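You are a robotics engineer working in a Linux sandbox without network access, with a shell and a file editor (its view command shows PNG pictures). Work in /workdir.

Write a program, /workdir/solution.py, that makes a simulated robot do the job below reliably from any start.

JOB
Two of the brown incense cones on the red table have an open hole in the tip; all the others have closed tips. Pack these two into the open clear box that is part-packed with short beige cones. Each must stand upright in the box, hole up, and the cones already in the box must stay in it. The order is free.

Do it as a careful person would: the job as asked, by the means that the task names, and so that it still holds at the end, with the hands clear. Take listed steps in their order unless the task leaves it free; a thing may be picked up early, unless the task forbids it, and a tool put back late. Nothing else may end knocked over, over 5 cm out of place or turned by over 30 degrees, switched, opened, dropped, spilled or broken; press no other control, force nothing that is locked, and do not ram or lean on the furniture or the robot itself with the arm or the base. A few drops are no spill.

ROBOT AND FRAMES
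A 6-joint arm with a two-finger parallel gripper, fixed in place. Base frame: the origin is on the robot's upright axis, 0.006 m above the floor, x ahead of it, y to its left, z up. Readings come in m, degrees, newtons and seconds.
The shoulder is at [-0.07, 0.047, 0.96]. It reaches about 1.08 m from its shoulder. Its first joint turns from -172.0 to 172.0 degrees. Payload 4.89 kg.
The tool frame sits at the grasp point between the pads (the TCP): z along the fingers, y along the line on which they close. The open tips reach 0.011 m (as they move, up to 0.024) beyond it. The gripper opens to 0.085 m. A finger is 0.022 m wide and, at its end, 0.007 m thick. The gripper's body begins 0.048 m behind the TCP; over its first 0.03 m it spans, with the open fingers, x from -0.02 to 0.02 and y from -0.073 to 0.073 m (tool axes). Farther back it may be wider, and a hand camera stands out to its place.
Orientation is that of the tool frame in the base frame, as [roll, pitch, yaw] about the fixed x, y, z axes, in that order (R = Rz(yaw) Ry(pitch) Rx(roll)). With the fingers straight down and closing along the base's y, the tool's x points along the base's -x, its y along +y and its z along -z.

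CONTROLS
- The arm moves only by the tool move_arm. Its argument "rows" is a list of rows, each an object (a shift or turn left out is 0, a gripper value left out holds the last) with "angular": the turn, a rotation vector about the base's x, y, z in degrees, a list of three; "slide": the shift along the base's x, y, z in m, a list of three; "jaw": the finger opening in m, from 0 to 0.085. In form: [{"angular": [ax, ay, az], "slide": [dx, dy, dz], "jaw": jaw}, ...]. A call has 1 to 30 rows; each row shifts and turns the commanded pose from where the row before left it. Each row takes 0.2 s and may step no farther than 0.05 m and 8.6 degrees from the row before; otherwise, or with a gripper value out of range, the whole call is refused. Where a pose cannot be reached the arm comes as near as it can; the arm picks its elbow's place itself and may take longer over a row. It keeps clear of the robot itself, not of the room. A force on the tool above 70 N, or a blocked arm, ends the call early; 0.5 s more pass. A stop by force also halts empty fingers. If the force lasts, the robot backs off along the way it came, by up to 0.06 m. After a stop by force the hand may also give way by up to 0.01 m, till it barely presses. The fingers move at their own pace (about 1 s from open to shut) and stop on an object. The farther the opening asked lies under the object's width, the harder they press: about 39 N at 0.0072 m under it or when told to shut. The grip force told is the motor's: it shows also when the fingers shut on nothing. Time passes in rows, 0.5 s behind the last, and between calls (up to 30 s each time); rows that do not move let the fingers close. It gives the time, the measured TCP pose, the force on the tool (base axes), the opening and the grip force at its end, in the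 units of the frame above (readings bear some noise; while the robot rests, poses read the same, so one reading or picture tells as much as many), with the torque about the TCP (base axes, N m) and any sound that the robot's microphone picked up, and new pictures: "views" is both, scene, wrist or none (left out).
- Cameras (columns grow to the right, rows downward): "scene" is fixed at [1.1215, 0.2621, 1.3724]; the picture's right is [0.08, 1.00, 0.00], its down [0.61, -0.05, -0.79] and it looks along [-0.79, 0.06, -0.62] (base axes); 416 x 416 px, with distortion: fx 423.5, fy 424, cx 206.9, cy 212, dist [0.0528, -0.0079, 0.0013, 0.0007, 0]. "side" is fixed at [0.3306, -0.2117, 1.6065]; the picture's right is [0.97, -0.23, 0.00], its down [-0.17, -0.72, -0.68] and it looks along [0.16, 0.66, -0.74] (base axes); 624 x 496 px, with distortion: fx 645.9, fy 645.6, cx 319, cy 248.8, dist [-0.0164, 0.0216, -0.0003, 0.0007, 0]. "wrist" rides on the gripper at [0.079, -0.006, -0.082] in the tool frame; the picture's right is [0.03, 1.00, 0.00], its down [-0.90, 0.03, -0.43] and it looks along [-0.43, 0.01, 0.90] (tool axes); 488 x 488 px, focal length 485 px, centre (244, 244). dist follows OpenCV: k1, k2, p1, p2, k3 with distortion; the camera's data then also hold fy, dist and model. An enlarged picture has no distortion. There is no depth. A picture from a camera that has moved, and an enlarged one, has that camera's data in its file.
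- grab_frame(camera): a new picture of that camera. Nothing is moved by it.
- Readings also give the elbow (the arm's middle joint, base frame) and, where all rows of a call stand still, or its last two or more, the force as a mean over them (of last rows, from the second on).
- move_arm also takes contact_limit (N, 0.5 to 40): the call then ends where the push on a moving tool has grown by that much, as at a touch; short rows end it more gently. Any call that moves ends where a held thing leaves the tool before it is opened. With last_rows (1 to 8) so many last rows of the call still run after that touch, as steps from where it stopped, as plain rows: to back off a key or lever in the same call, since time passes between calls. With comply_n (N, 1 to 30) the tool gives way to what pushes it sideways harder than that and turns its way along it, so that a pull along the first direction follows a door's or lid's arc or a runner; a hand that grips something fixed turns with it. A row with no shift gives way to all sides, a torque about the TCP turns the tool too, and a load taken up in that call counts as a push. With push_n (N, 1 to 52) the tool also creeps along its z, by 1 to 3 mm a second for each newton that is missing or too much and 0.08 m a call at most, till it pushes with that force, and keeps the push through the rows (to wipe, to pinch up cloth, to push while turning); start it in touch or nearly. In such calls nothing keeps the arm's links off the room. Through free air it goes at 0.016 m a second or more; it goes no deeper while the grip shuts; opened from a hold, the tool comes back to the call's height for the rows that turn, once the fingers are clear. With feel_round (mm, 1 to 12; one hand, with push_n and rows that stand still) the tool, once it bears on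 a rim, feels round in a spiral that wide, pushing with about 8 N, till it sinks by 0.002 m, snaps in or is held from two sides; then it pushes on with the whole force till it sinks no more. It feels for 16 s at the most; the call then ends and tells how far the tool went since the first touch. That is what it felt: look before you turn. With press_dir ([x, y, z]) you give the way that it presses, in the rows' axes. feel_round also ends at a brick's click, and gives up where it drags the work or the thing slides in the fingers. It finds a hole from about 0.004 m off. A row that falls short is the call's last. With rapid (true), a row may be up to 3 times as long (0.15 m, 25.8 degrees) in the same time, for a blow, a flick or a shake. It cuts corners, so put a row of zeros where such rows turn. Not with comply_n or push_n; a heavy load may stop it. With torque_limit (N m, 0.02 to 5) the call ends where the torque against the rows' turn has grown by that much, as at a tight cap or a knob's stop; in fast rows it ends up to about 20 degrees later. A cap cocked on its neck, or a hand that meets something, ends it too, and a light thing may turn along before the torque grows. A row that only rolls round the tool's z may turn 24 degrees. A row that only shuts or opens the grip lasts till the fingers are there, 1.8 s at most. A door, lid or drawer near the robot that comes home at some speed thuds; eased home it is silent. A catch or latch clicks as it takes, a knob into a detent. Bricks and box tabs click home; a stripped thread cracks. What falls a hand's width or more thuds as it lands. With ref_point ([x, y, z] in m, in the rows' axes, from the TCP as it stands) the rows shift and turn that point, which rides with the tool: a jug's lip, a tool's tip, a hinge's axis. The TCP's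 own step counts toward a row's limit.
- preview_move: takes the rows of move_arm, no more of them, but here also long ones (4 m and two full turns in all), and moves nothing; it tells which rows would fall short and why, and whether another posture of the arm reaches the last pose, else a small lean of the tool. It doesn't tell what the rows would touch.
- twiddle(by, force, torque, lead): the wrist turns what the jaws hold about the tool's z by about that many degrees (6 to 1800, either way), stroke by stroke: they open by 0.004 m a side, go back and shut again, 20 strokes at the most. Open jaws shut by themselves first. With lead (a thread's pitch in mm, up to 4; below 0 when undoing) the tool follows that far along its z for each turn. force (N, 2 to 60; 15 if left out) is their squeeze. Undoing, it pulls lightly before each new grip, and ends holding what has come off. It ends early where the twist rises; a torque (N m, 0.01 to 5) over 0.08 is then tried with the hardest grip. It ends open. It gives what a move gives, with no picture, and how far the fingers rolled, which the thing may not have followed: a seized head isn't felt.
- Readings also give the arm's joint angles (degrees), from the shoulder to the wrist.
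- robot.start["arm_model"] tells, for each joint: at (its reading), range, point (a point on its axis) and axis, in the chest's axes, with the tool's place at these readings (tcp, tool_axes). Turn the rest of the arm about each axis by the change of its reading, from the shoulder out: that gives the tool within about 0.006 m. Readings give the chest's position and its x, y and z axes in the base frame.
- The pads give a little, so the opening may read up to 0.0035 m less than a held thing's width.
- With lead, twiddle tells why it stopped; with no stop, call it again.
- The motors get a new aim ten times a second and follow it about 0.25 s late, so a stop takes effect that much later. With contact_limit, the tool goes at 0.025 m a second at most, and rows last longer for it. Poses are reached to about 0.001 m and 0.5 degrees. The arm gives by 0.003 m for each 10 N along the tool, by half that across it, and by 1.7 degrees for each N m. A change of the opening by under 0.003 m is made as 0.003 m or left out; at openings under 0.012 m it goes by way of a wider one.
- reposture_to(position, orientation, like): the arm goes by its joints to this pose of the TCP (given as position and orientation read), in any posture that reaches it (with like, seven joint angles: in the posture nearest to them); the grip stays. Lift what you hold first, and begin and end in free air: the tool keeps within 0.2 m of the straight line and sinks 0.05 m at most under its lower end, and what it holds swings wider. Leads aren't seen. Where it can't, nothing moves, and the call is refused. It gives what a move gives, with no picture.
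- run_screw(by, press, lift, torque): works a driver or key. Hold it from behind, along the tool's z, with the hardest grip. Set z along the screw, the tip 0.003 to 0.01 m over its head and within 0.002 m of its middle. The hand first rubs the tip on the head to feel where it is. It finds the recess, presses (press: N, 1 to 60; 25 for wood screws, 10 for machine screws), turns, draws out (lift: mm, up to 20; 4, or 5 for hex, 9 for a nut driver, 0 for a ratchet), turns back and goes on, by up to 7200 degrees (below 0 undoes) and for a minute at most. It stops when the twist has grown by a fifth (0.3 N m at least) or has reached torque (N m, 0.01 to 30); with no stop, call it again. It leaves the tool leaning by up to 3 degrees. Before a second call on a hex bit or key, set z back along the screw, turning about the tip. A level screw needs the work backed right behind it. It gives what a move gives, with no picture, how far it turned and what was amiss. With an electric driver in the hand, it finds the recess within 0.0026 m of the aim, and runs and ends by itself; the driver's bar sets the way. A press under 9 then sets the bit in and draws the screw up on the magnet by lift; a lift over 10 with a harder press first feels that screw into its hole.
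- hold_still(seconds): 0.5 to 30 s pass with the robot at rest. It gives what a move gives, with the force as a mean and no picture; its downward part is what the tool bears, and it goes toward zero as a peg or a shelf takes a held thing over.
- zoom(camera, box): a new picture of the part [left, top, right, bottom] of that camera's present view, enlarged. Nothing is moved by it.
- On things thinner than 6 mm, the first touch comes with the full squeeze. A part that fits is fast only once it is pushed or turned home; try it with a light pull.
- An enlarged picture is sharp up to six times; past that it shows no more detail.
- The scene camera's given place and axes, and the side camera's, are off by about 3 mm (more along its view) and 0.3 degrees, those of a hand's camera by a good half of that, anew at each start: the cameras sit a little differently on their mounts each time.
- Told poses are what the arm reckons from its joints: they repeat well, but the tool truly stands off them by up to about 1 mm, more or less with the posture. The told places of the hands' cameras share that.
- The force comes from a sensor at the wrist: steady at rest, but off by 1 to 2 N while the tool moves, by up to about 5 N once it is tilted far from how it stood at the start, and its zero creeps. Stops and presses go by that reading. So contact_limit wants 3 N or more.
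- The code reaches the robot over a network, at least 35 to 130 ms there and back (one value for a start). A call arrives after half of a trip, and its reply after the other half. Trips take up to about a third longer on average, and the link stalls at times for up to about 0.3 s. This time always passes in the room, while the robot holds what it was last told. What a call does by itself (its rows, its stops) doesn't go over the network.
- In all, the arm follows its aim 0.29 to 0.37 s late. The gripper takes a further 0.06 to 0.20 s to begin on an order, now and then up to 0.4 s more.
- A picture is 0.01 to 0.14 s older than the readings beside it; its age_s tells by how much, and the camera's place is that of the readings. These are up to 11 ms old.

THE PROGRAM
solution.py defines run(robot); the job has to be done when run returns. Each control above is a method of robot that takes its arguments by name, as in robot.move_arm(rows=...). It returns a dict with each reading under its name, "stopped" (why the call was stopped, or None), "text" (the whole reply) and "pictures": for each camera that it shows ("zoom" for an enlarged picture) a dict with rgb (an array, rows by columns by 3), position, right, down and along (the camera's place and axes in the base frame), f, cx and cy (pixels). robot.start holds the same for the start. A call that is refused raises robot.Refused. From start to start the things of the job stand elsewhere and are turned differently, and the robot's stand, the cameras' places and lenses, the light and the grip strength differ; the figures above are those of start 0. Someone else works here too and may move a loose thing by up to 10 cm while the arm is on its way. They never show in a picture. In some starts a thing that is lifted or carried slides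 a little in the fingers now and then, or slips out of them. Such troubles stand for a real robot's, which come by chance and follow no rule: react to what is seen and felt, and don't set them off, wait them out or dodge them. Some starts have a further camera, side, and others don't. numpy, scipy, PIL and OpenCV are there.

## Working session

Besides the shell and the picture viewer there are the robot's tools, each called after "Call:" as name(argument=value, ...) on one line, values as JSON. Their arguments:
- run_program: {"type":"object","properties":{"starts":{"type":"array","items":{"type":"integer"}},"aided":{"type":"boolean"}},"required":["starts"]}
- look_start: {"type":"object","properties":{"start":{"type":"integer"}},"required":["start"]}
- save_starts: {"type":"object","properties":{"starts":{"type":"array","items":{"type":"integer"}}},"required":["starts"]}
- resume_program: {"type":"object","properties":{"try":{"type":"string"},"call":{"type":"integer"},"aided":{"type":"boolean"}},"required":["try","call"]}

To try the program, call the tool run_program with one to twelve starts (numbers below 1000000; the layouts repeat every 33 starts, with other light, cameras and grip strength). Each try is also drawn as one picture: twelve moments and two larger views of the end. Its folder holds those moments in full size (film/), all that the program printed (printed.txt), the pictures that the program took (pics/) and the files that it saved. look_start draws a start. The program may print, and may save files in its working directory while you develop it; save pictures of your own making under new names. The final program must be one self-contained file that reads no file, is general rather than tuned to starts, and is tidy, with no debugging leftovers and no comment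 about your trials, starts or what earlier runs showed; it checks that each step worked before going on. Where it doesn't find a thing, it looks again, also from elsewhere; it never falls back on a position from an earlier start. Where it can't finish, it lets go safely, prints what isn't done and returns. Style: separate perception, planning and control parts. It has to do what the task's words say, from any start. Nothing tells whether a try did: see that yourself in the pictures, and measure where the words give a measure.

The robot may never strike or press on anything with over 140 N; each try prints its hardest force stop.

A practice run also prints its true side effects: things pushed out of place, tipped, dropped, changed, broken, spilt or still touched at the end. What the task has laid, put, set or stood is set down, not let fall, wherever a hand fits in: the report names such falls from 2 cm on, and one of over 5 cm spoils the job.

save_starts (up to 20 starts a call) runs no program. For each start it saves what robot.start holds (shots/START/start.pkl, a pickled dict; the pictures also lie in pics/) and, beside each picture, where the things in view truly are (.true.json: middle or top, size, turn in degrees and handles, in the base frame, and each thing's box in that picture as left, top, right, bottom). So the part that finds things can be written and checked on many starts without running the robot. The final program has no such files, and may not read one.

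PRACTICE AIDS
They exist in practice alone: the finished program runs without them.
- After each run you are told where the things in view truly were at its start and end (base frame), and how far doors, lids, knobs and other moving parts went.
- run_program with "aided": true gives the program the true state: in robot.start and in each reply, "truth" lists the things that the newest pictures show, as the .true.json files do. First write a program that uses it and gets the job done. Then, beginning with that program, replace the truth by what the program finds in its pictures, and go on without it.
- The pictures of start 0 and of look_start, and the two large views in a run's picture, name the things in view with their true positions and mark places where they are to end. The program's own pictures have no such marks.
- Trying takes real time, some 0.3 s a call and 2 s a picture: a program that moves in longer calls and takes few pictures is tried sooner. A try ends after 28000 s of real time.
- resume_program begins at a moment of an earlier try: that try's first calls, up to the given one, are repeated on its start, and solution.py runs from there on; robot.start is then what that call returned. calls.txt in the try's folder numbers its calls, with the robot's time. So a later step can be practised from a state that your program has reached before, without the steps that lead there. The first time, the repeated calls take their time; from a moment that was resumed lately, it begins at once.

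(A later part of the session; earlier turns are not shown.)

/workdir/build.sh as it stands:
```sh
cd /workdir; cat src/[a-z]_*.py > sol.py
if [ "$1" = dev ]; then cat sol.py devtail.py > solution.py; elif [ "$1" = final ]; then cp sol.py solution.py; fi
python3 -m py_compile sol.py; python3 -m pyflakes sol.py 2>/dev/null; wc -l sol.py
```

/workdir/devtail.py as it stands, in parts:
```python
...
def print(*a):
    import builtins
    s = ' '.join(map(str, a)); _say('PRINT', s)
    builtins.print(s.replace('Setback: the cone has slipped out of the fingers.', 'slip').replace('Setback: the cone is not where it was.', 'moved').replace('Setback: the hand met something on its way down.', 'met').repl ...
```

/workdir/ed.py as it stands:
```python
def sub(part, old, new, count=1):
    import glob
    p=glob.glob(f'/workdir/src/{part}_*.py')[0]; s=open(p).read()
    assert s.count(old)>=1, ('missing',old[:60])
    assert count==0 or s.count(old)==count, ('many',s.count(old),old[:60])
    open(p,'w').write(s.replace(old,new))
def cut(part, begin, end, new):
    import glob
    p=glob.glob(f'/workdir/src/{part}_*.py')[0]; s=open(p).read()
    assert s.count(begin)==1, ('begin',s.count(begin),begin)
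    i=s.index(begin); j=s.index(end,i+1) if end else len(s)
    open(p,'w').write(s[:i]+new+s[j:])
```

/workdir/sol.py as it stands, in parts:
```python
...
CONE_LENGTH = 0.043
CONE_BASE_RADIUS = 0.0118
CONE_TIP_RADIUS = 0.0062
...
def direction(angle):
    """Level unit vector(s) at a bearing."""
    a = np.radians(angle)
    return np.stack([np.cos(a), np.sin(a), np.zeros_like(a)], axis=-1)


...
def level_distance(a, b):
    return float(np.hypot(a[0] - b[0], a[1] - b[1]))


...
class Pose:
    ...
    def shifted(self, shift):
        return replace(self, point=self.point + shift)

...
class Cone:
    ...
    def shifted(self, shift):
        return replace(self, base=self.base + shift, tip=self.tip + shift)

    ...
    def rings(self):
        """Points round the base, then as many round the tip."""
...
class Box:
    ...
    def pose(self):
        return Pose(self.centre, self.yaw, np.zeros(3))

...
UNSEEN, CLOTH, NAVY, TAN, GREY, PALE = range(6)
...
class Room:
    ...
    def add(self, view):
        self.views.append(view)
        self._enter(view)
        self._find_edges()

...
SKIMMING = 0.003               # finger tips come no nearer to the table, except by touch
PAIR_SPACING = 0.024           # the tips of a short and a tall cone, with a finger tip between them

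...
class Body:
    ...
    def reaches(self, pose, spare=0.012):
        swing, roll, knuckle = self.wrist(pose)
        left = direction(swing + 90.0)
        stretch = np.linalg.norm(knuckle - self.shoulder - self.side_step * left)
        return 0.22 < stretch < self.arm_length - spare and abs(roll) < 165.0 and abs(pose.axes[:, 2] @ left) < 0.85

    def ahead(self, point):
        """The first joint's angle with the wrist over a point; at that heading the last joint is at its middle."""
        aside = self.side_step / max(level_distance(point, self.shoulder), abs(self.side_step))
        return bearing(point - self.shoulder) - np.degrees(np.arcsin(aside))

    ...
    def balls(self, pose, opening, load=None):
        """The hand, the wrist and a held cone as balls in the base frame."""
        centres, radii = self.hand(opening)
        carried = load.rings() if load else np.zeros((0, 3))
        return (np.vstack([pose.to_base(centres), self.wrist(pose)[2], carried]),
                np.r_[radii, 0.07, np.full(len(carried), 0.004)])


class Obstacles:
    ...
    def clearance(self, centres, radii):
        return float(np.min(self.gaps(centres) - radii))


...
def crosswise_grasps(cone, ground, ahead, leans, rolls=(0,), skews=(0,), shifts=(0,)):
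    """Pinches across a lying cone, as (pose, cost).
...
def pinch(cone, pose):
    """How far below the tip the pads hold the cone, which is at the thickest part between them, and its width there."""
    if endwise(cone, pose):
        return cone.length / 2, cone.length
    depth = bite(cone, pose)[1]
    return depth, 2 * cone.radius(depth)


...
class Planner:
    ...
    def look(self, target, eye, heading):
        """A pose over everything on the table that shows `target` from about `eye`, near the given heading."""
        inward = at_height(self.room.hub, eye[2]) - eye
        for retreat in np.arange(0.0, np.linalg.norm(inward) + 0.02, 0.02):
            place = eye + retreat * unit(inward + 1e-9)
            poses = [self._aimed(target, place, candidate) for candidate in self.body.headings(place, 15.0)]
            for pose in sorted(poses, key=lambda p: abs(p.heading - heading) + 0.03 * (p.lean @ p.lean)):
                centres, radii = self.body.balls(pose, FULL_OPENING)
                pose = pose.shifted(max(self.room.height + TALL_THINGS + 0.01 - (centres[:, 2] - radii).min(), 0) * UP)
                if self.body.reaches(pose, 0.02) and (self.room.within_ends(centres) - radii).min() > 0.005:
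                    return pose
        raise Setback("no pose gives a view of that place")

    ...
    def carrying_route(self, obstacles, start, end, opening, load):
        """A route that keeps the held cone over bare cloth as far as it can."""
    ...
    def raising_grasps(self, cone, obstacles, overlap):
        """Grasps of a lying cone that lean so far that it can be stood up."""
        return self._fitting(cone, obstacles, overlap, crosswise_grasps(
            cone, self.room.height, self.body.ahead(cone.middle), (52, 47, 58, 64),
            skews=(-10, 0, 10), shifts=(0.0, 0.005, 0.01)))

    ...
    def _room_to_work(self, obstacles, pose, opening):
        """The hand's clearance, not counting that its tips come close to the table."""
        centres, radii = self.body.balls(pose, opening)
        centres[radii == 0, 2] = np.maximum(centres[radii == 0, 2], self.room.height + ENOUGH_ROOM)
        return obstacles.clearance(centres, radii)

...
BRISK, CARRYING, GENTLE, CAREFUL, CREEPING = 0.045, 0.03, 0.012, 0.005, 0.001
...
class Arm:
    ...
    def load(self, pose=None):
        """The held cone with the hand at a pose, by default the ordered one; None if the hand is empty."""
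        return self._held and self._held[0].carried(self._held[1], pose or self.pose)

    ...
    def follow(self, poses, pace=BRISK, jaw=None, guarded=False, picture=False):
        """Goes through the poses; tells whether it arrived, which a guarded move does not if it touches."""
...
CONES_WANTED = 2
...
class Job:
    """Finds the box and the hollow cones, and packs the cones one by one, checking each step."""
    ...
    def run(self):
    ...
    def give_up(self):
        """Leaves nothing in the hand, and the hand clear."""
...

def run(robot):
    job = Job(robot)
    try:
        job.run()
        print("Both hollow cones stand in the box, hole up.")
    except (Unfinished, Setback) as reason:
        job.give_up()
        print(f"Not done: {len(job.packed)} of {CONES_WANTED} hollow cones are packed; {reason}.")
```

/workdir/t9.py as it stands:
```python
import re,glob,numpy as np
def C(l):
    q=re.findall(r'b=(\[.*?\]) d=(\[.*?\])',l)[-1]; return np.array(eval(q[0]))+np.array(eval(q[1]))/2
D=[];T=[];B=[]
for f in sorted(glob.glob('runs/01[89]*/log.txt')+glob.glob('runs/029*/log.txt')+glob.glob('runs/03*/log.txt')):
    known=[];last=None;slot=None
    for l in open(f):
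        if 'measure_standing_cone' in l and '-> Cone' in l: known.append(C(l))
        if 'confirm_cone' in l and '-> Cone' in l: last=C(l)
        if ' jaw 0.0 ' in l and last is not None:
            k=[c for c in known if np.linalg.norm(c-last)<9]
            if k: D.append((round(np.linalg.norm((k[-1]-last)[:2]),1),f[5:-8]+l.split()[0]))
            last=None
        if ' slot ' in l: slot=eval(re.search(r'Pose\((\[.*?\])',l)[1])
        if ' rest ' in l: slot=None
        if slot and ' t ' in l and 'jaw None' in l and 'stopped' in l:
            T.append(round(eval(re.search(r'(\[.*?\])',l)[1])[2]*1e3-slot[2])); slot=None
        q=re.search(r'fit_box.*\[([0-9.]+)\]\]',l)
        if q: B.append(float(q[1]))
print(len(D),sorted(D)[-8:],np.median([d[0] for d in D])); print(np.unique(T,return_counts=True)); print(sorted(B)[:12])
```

Call:
run_program(starts=[1,5,11,13,16], aided=true)

```text
start 1: the program ran to its end; ended at 182 s after 64 calls; force stops 0; side effects: none; picture: runs/033_start1/film.png
truly, at the start (base frame, m): dark hollow-tipped incense cone middle [0.619, 0.682, 0.782], turned 87.0 degrees; open box top [0.656, 0.197, 0.764], turned -40.0 degrees; dark hollow-tipped incense cone middle [0.268, 0.7, 0.785], turned 83.0 degrees; short incense cone middle [0.61, 0.208, 0.778], turned -40.0 degrees; short incense cone middle [0.642, 0.227, 0.785], turned -39.0 degrees; short incense cone middle [0.625, 0.193, 0.78], turned -40.0 degrees; short incense cone middle [0.624, 0.226, 0.778], turned -40.0 degrees; short incense cone middle [0.64, 0.211, 0.777], turned -39.0 degrees; short incense cone middle [0.639, 0.242, 0.781], turned -39.0 degrees; short incense cone middle [0.657, 0.214, 0.778], turned -40.0 degrees; part-packed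 cone box middle [0.656, 0.197, 0.784], turned -40.0 degrees; short incense cone middle [0.657, 0.229, 0.78], turned -40.0 degrees; short incense cone middle [0.657, 0.198, 0.779], turned -39.0 degrees; short incense cone middle [0.674, 0.2, 0.78], turned -40.0 degrees; short incense cone middle [0.674, 0.183, 0.781], turned -40.0 degrees; short incense cone middle [0.673, 0.216, 0.778], turned -40.0 degrees
truly, at the end (base frame, m): dark hollow-tipped incense cone middle [0.664, 0.159, 0.784], turned 55.0 degrees; open box top [0.656, 0.197, 0.764], turned -40.0 degrees; dark hollow-tipped incense cone middle [0.638, 0.176, 0.787], turned 48.0 degrees; short incense cone middle [0.642, 0.227, 0.784], turned -39.0 degrees; short incense cone middle [0.639, 0.242, 0.781], turned -39.0 degrees; short incense cone middle [0.657, 0.214, 0.778], turned -40.0 degrees; short incense cone middle [0.657, 0.229, 0.78], turned -40.0 degrees; short incense cone middle [0.673, 0.2, 0.78], turned -40.0 degrees; short incense cone middle [0.624, 0.226, 0.778], turned -40.0 degrees; short incense cone middle [0.673, 0.216, 0.778], turned -40.0 degrees; short incense cone middle [0.64, 0.211, 0.777], turned -39.0 degrees; part-packed cone box middle [0.656, 0.197, 0.784], turned -40.0 degrees; short incense cone middle [0.689, 0.187, 0.78], turned -40.0 degrees; short incense cone middle [0.657, 0.198, 0.779], turned -39.0 degrees; short incense cone middle [0.69, 0.203, 0.777], turned -40.0 degrees; short incense cone middle [0.61, 0.208, 0.778], turned -40.0 degrees
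SHIFT 1 [69.  0.  0.] Setback: the box is not where it was. DONE

start 5: the program ran to its end; ended at 209 s after 69 calls; force stops 0; side effects: none; picture: runs/033_start5/film.png
truly, at the start (base frame, m): dark hollow-tipped incense cone middle [0.547, 0.756, 0.777], turned -60.0 degrees; open box top [0.684, 0.277, 0.759], turned -52.0 degrees; dark hollow-tipped incense cone middle [0.328, 0.552, 0.78], turned -37.0 degrees; pale slim incense cone middle [0.419, 0.54, 0.776], turned -83.0 degrees; pale slim incense cone middle [0.35, 0.603, 0.775], turned 14.0 degrees; pale slim incense cone middle [0.445, 0.577, 0.777], turned -11.0 degrees; pale slim incense cone middle [0.398, 0.615, 0.776], turned -43.0 degrees; mottled tan incense cone middle [0.495, 0.51, 0.773], turned -43.0 degrees; mottled tan incense cone middle [0.507, 0.472, 0.773], turned -43.0 degrees; mottled tan incense cone middle [0.512, 0.494, 0.779], turned -43.0 degrees; pale slim incense cone middle [0.352, 0.644, 0.778], turned -43.0 degrees; mottled tan incense cone middle [0.518, 0.452, 0.773], turned -43.0 degrees; pale slim incense cone middle [0.419, 0.615, 0.776], turned -43.0 degrees; pale slim incense cone middle [0.33, 0.653, 0.775], turned -58.0 degrees; pale slim incense cone middle [0.392, 0.636, 0.775], turned -43.0 degrees; mottled tan incense cone middle [0.501, 0.532, 0.773], turned -43.0 degrees
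truly, at the end (base frame, m): dark hollow-tipped incense cone middle [0.684, 0.238, 0.779], turned 110.0 degrees; open box top [0.684, 0.277, 0.759], turned -52.0 degrees; dark hollow-tipped incense cone middle [0.667, 0.261, 0.782], turned 146.0 degrees; short incense cone middle [0.677, 0.31, 0.78], turned -51.0 degrees; short incense cone middle [0.653, 0.28, 0.776], turned -52.0 degrees; part-packed cone box middle [0.684, 0.277, 0.78], turned -52.0 degrees; short incense cone middle [0.702, 0.277, 0.776], turned -52.0 degrees; short incense cone middle [0.689, 0.294, 0.774], turned -52.0 degrees; short incense cone middle [0.642, 0.298, 0.774], turned -52.0 degrees; short incense cone middle [0.671, 0.294, 0.773], turned -51.0 degrees; short incense cone middle [0.686, 0.278, 0.775], turned -51.0 degrees; short incense cone middle [0.715, 0.261, 0.776], turned -52.0 degrees; short incense cone middle [0.699, 0.26, 0.777], turned -52.0 degrees; short incense cone middle [0.659, 0.312, 0.774], turned -52.0 degrees; short incense cone middle [0.712, 0.244, 0.776], turned -52.0 degrees; short incense cone middle [0.692, 0.309, 0.776], turned -52.0 degrees
SHIFT 1 [-56.  74.   0.] Setback: the box is not where it was. DONE

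start 11: the program ran to its end; ended at 225 s after 80 calls; force stops 0; side effects: none; picture: runs/033_start11/film.png
truly, at the start (base frame, m): dark hollow-tipped incense cone middle [0.542, 0.748, 0.776], turned 20.0 degrees; open box top [0.63, 0.309, 0.758], turned -54.0 degrees; dark hollow-tipped incense cone middle [0.428, 0.744, 0.779], turned -146.0 degrees; short incense cone middle [0.657, 0.274, 0.775], turned -54.0 degrees; short incense cone middle [0.599, 0.312, 0.775], turned -54.0 degrees; short incense cone middle [0.661, 0.292, 0.775], turned -53.0 degrees; short incense cone middle [0.644, 0.291, 0.775], turned -54.0 degrees; part-packed cone box middle [0.63, 0.309, 0.779], turned -54.0 degrees; short incense cone middle [0.648, 0.308, 0.775], turned -54.0 degrees; short incense cone middle [0.632, 0.309, 0.773], turned -53.0 degrees; short incense cone middle [0.635, 0.325, 0.772], turned -54.0 degrees; short incense cone middle [0.589, 0.331, 0.772], turned -54.0 degrees; short incense cone middle [0.675, 0.288, 0.775], turned -53.0 degrees; short incense cone middle [0.624, 0.342, 0.779], turned -53.0 degrees; short incense cone middle [0.618, 0.326, 0.772], turned -52.0 degrees; short incense cone middle [0.664, 0.307, 0.772], turned -54.0 degrees
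truly, at the end (base frame, m): dark hollow-tipped incense cone middle [0.628, 0.269, 0.778], turned 6.0 degrees; open box top [0.63, 0.309, 0.758], turned -54.0 degrees; dark hollow-tipped incense cone middle [0.608, 0.293, 0.781], turned 17.0 degrees; short incense cone middle [0.624, 0.342, 0.779], turned -52.0 degrees; short incense cone middle [0.599, 0.314, 0.775], turned -53.0 degrees; short incense cone middle [0.589, 0.331, 0.772], turned -53.0 degrees; part-packed cone box middle [0.63, 0.309, 0.779], turned -54.0 degrees; short incense cone middle [0.635, 0.325, 0.772], turned -54.0 degrees; short incense cone middle [0.648, 0.308, 0.775], turned -54.0 degrees; short incense cone middle [0.606, 0.344, 0.773], turned -54.0 degrees; short incense cone middle [0.618, 0.326, 0.772], turned -52.0 degrees; short incense cone middle [0.632, 0.309, 0.773], turned -53.0 degrees; short incense cone middle [0.644, 0.291, 0.775], turned -54.0 degrees; short incense cone middle [0.661, 0.292, 0.775], turned -53.0 degrees; short incense cone middle [0.625, 0.357, 0.775], turned -53.0 degrees; short incense cone middle [0.639, 0.34, 0.774], turned -54.0 degrees
SHIFT 1 [81. 42.  0.] Setback: the box is not where it was. DONE

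start 13: the program ran to its end; ended at 289 s after 97 calls; force stops 0; side effects: none; picture: runs/033_start13/film.png
truly, at the start (base frame, m): dark hollow-tipped incense cone middle [0.467, 0.823, 0.773], turned -119.0 degrees; open box top [0.637, 0.369, 0.755], turned -53.0 degrees; dark hollow-tipped incense cone middle [0.254, 0.725, 0.776], turned -136.0 degrees; pale slim incense cone middle [0.277, 0.649, 0.771], turned -80.0 degrees; pale slim incense cone middle [0.32, 0.645, 0.771], turned -42.0 degrees; pale slim incense cone middle [0.298, 0.688, 0.773], turned -41.0 degrees; pale slim incense cone middle [0.32, 0.692, 0.771], turned -41.0 degrees; pale slim incense cone middle [0.345, 0.66, 0.771], turned -41.0 degrees; pale slim incense cone middle [0.37, 0.616, 0.772], turned -71.0 degrees; pale slim incense cone middle [0.315, 0.714, 0.771], turned -41.0 degrees; pale slim incense cone middle [0.375, 0.64, 0.771], turned -41.0 degrees; pale slim incense cone middle [0.366, 0.661, 0.771], turned -41.0 degrees; pale slim incense cone middle [0.359, 0.681, 0.771], turned -41.0 degrees; pale slim incense cone middle [0.337, 0.707, 0.771], turned -41.0 degrees; pale slim incense cone middle [0.332, 0.728, 0.771], turned -41.0 degrees; pale slim incense cone middle [0.358, 0.702, 0.771], turned -41.0 degrees
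truly, at the end (base frame, m): dark hollow-tipped incense cone middle [0.638, 0.331, 0.775], turned 19.0 degrees; open box top [0.636, 0.368, 0.755], turned -53.0 degrees; dark hollow-tipped incense cone middle [0.615, 0.352, 0.778], turned -157.0 degrees; short incense cone middle [0.629, 0.401, 0.775], turned -51.0 degrees; short incense cone middle [0.641, 0.385, 0.769], turned -53.0 degrees; short incense cone middle [0.63, 0.416, 0.772], turned -52.0 degrees; short incense cone middle [0.644, 0.4, 0.771], turned -53.0 degrees; short incense cone middle [0.654, 0.368, 0.771], turned -53.0 degrees; short incense cone middle [0.658, 0.384, 0.769], turned -53.0 degrees; short incense cone middle [0.611, 0.404, 0.769], turned -53.0 degrees; part-packed cone box middle [0.636, 0.368, 0.775], turned -53.0 degrees; short incense cone middle [0.667, 0.352, 0.771], turned -52.0 degrees; short incense cone middle [0.623, 0.385, 0.769], turned -51.0 degrees; short incense cone middle [0.67, 0.367, 0.768], turned -53.0 degrees; short incense cone middle [0.638, 0.369, 0.77], turned -52.0 degrees; mottled tan incense cone middle [0.63, 0.508, 0.774], turned -41.0 degrees
moved SHIFT 2 [57.  3.  0.] Setback: the box is not where it was. DONE

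start 16: the program ran to its end; ended at 242 s after 77 calls; force stops 0; side effects: none; picture: runs/033_start16/film.png
truly, at the start (base frame, m): dark hollow-tipped incense cone middle [0.63, 0.676, 0.78], turned 110.0 degrees; open box top [0.666, 0.22, 0.762], turned -54.0 degrees; dark hollow-tipped incense cone middle [0.309, 0.628, 0.783], turned -177.0 degrees; pale slim incense cone middle [0.418, 0.542, 0.778], turned -61.0 degrees; pale slim incense cone middle [0.47, 0.496, 0.78], turned -30.0 degrees; pale slim incense cone middle [0.404, 0.592, 0.778], turned -59.0 degrees; pale slim incense cone middle [0.36, 0.621, 0.778], turned -82.0 degrees; pale slim incense cone middle [0.434, 0.585, 0.778], turned -52.0 degrees; mottled tan incense cone middle [0.519, 0.426, 0.776], turned -52.0 degrees; mottled tan incense cone middle [0.513, 0.466, 0.776], turned -52.0 degrees; mottled tan incense cone middle [0.527, 0.405, 0.776], turned -52.0 degrees; mottled tan incense cone middle [0.527, 0.447, 0.781], turned -52.0 degrees; pale slim incense cone middle [0.455, 0.582, 0.778], turned -52.0 degrees; pale slim incense cone middle [0.431, 0.606, 0.778], turned -52.0 degrees; pale slim incense cone middle [0.38, 0.651, 0.781], turned -89.0 degrees; mottled tan incense cone middle [0.523, 0.487, 0.776], turned -52.0 degrees
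truly, at the end (base frame, m): dark hollow-tipped incense cone middle [0.664, 0.183, 0.782], turned 53.0 degrees; open box top [0.666, 0.221, 0.762], turned -54.0 degrees; dark hollow-tipped incense cone middle [0.642, 0.207, 0.785], turned 132.0 degrees; short incense cone middle [0.659, 0.254, 0.782], turned -53.0 degrees; short incense cone middle [0.683, 0.22, 0.779], turned -54.0 degrees; short incense cone middle [0.671, 0.237, 0.776], turned -54.0 degrees; short incense cone middle [0.675, 0.252, 0.778], turned -54.0 degrees; short incense cone middle [0.696, 0.204, 0.778], turned -54.0 degrees; short incense cone middle [0.661, 0.269, 0.779], turned -52.0 degrees; short incense cone middle [0.687, 0.236, 0.776], turned -54.0 degrees; part-packed cone box middle [0.666, 0.221, 0.782], turned -54.0 degrees; short incense cone middle [0.7, 0.219, 0.776], turned -54.0 degrees; short incense cone middle [0.654, 0.239, 0.776], turned -54.0 degrees; short incense cone middle [0.667, 0.222, 0.777], turned -54.0 degrees; short incense cone middle [0.642, 0.257, 0.777], turned -54.0 degrees; short incense cone middle [0.679, 0.203, 0.779], turned -55.0 degrees
moved SHIFT 2 [-56.  41.   0.] Setback: the box is not where it was. DONE
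```

```bash
cd /workdir && for r in runs/033_*; do grep -B1 "box is not where" $r/log.txt | grep fit_box | cut -c1-90; done; python3 t9.py | tail -1; awk 'length>120' sol.py | wc -l; awk '{print length}' sol.py | sort -n | tail -1
```

```text
#29 fit_box  -> [Box([716.1, 198.7, 763.2] -30.1 0.991), [0.062]] (0.1s) TRUE [268, 700, 7
#25 fit_box  -> [Box([709.5, 357.2, 757.9] -54.2 0.992), [0.188]] (0.1s) TRUE [428, 744, 7
#77 fit_box  -> [Box([690.2, 371.9, 754.9] -46.2 0.997), [0.052]] (0.1s) TRUE [640, 332, 7
#58 fit_box  -> [Box([606.8, 250.0, 761.6] -56.5 0.995), [0.104]] (0.1s) TRUE [588, 248, 8
#30 fit_box  -> [Box([639.9, 331.4, 758.6] -50.4 0.990), [0.156]] (0.1s) TRUE [328, 552, 7
[0.052, 0.062, 0.104, 0.156, 0.167, 0.188, 0.219, 0.229, 0.396, 0.396, 0.417, 0.417]
11
129
```

```bash
cd /workdir && awk 'length>120{print FILENAME":"FNR": "$0}' src/*.py; python3 - <<'E'
import ast,re
s=open('/workdir/sol.py').read(); t=ast.parse(s)
names=set()
for n in ast.walk(t):
    if isinstance(n,(ast.FunctionDef,ast.ClassDef)): names.add(n.name)
    if isinstance(n,ast.Name) and isinstance(n.ctx,ast.Store): names.add(n.id)
    if isinstance(n,ast.Attribute) and isinstance(n.ctx,ast.Store): names.add(n.attr)
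print([n for n in names if len(re.findall(r'\b'+n+r'\b',s))<2])
print(re.findall(r'.*\b(?:trial|start \d|debug|earlier run|truth)\b.*',s)[:20])
E
```

```text
src/b_perception.py:346:         past_flank = np.abs(across) - np.interp(along / CONE_LENGTH, [-0.48, 0.48], [CONE_BASE_RADIUS, CONE_TIP_RADIUS]) - 0.0005
src/b_perception.py:347:         lengthwise, crosswise = (np.abs(slopes @ np.float32(direction(angle + side)[:2])).max(axis=1) for side in (0.0, 90.0))
src/b_perception.py:351:         scores.append(0.3 + sum(cv2.filter2D(np.clip(signs, 0, 1).mean(axis=0), -1, np.float32(weight * zone / zone.sum()))
src/b_perception.py:614:         self.clear[window] = (ground == CLOTH) | np.where(steep & (ground != UNSEEN), ground == NAVY, self.clear[window])
src/c_planning.py:368:             return (all(self._room_to_work(obstacles, pose, width) > -overlap for width in (first_touch, pinch(cone, pose)[1]))
src/c_planning.py:373:             return min(min(self._room_to_work(obstacles, grasp.pose.shifted(shift), grasp.opening) for shift in stations),
src/c_planning.py:415:             if self.body.reaches(pose) and obstacles.clearance(*self.body.balls(pose, opening, load.shifted(shift))) > 0.008:
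src/c_planning.py:482:                 later = [] if standing else crosswise_grasps(moved.shifted(shift), room.height, self.body.ahead(spot), [52])
src/e_job.py:69:             arm.follow(planner.carrying_route(obstacles, arm.pose, pose, arm.opening, arm.load()), CARRYING, picture=picture)
src/e_job.py:133:                     self.box_leads = [item for item in self.box_leads if level_distance(item[0].centre, lead.centre) > 0.03]
src/e_job.py:188:         lay_there = any(level_distance(cone.base, old.base) + level_distance(cone.tip, old.tip) < 0.016 for old in self.strewn)
[]
['    def misses(trial, traces):', '        rings = trial.rings()', '        trial = shaped(millimetres)', '        off_hole = [(view.project(trial.hole) - pixel) / view.pixels_per_metre(trial.tip[2]) / 0.001', '        return np.concatenate([np.tanh(misses(trial, traces) / 0.002) * 2.0, expectation(trial), *off_hole])', '    def misses(trial, traces):', '        points = trial.rim()[0]']
```

```bash
cd /workdir && cat > e1.py <<'E'
from ed import *
sub('b','''        past_flank = np.abs(across) - np.interp(along / CONE_LENGTH, [-0.48, 0.48], [CONE_BASE_RADIUS, CONE_TIP_RADIUS]) - 0.0005
        lengthwise, crosswise = (np.abs(slopes @ np.float32(direction(angle + side)[:2])).max(axis=1) for side in (0.0, 90.0))
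''','''        radius = np.interp(along / CONE_LENGTH, [-0.48, 0.48], [CONE_BASE_RADIUS, CONE_TIP_RADIUS])
        past_flank = np.abs(across) - radius - 0.0005
        lengthwise, crosswise = (np.abs(slopes @ np.float32(direction(angle + side)[:2])).max(axis=1)
                                 for side in (0.0, 90.0))
''')
sub('b','''        scores.append(0.3 + sum(cv2.filter2D(np.clip(signs, 0, 1).mean(axis=0), -1, np.float32(weight * zone / zone.sum()))
                                for weight, zone, signs in parts))
''','''        votes = [cv2.filter2D(np.clip(signs, 0, 1).mean(axis=0), -1, np.float32(weight * zone / zone.sum()))
                 for weight, zone, signs in parts]
        scores.append(0.3 + sum(votes))
''')
sub('b','''        self.clear[window] = (ground == CLOTH) | np.where(steep & (ground != UNSEEN), ground == NAVY, self.clear[window])
''','''        from_above = steep & (ground != UNSEEN)
        self.clear[window] = (ground == CLOTH) | np.where(from_above, ground == NAVY, self.clear[window])
''')
sub('c','''            return (all(self._room_to_work(obstacles, pose, width) > -overlap for width in (first_touch, pinch(cone, pose)[1]))
''','''            widths = (first_touch, pinch(cone, pose)[1])
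            return (all(self._room_to_work(obstacles, pose, width) > -overlap for width in widths)
''')
sub('c','''            return min(min(self._room_to_work(obstacles, grasp.pose.shifted(shift), grasp.opening) for shift in stations),
                       min(obstacles.clearance(cone.rings() + shift, -0.004) for shift in stations[1:]))
''','''            for_hand = [self._room_to_work(obstacles, grasp.pose.shifted(shift), grasp.opening) for shift in stations]
            for_cone = [obstacles.clearance(cone.rings() + shift, -0.004) for shift in stations[1:]]
            return min(for_hand + for_cone)
''')
sub('c','''            if self.body.reaches(pose) and obstacles.clearance(*self.body.balls(pose, opening, load.shifted(shift))) > 0.008:
''','''            clearance = obstacles.clearance(*self.body.balls(pose, opening, load.shifted(shift)))
            if self.body.reaches(pose) and clearance > 0.008:
''')
sub('c','''                later = [] if standing else crosswise_grasps(moved.shifted(shift), room.height, self.body.ahead(spot), [52])
''','''                later = crosswise_grasps(moved.shifted(shift), room.height, self.body.ahead(spot), RAISING_LEANS[:1])
''')
sub('c',"self.body.ahead(cone.middle), (52, 47, 58, 64),","self.body.ahead(cone.middle), RAISING_LEANS,")
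sub('c',"PAIR_SPACING = 0.024 ","RAISING_LEANS = (52, 47, 58, 64)     # of a hand that can stand a lying cone up, best first\nPAIR_SPACING = 0.024 ")
sub('e','''            arm.follow(planner.carrying_route(obstacles, arm.pose, pose, arm.opening, arm.load()), CARRYING, picture=picture)
''','''            route = planner.carrying_route(obstacles, arm.pose, pose, arm.opening, arm.load())
            arm.follow(route, CARRYING, picture=picture)
''')
sub('e','''                    self.box_leads = [item for item in self.box_leads if level_distance(item[0].centre, lead.centre) > 0.03]
''','''                    self.box_leads = [item for item in self.box_leads
                                      if level_distance(item[0].centre, lead.centre) > 0.03]
''')
sub('e','''        lay_there = any(level_distance(cone.base, old.base) + level_distance(cone.tip, old.tip) < 0.016 for old in self.strewn)
''','''        lay_there = any(level_distance(cone.base, old.base) + level_distance(cone.tip, old.tip) < 0.016
                        for old in self.strewn)
''')
sub('b','trial','candidate',0)
cut('e','def run(robot):',None,'''def run(robot):
    job = None
    try:
        job = Job(robot)
        job.run()
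        print("Both hollow cones stand in the box, hole up.")
    except Unfinished as reason:
        if job:
            job.give_up()
        print(f"Not done: {len(job.packed) if job else 0} of {CONES_WANTED} hollow cones are packed; {reason}.")
''')
E
python3 e1.py; sh build.sh final; awk 'length>120' sol.py; python3 -c "import solution"; grep -n "open(\|pickle\|truth" solution.py; cp solution.py my/final_v1.py
```

```text
1986 sol.py
```

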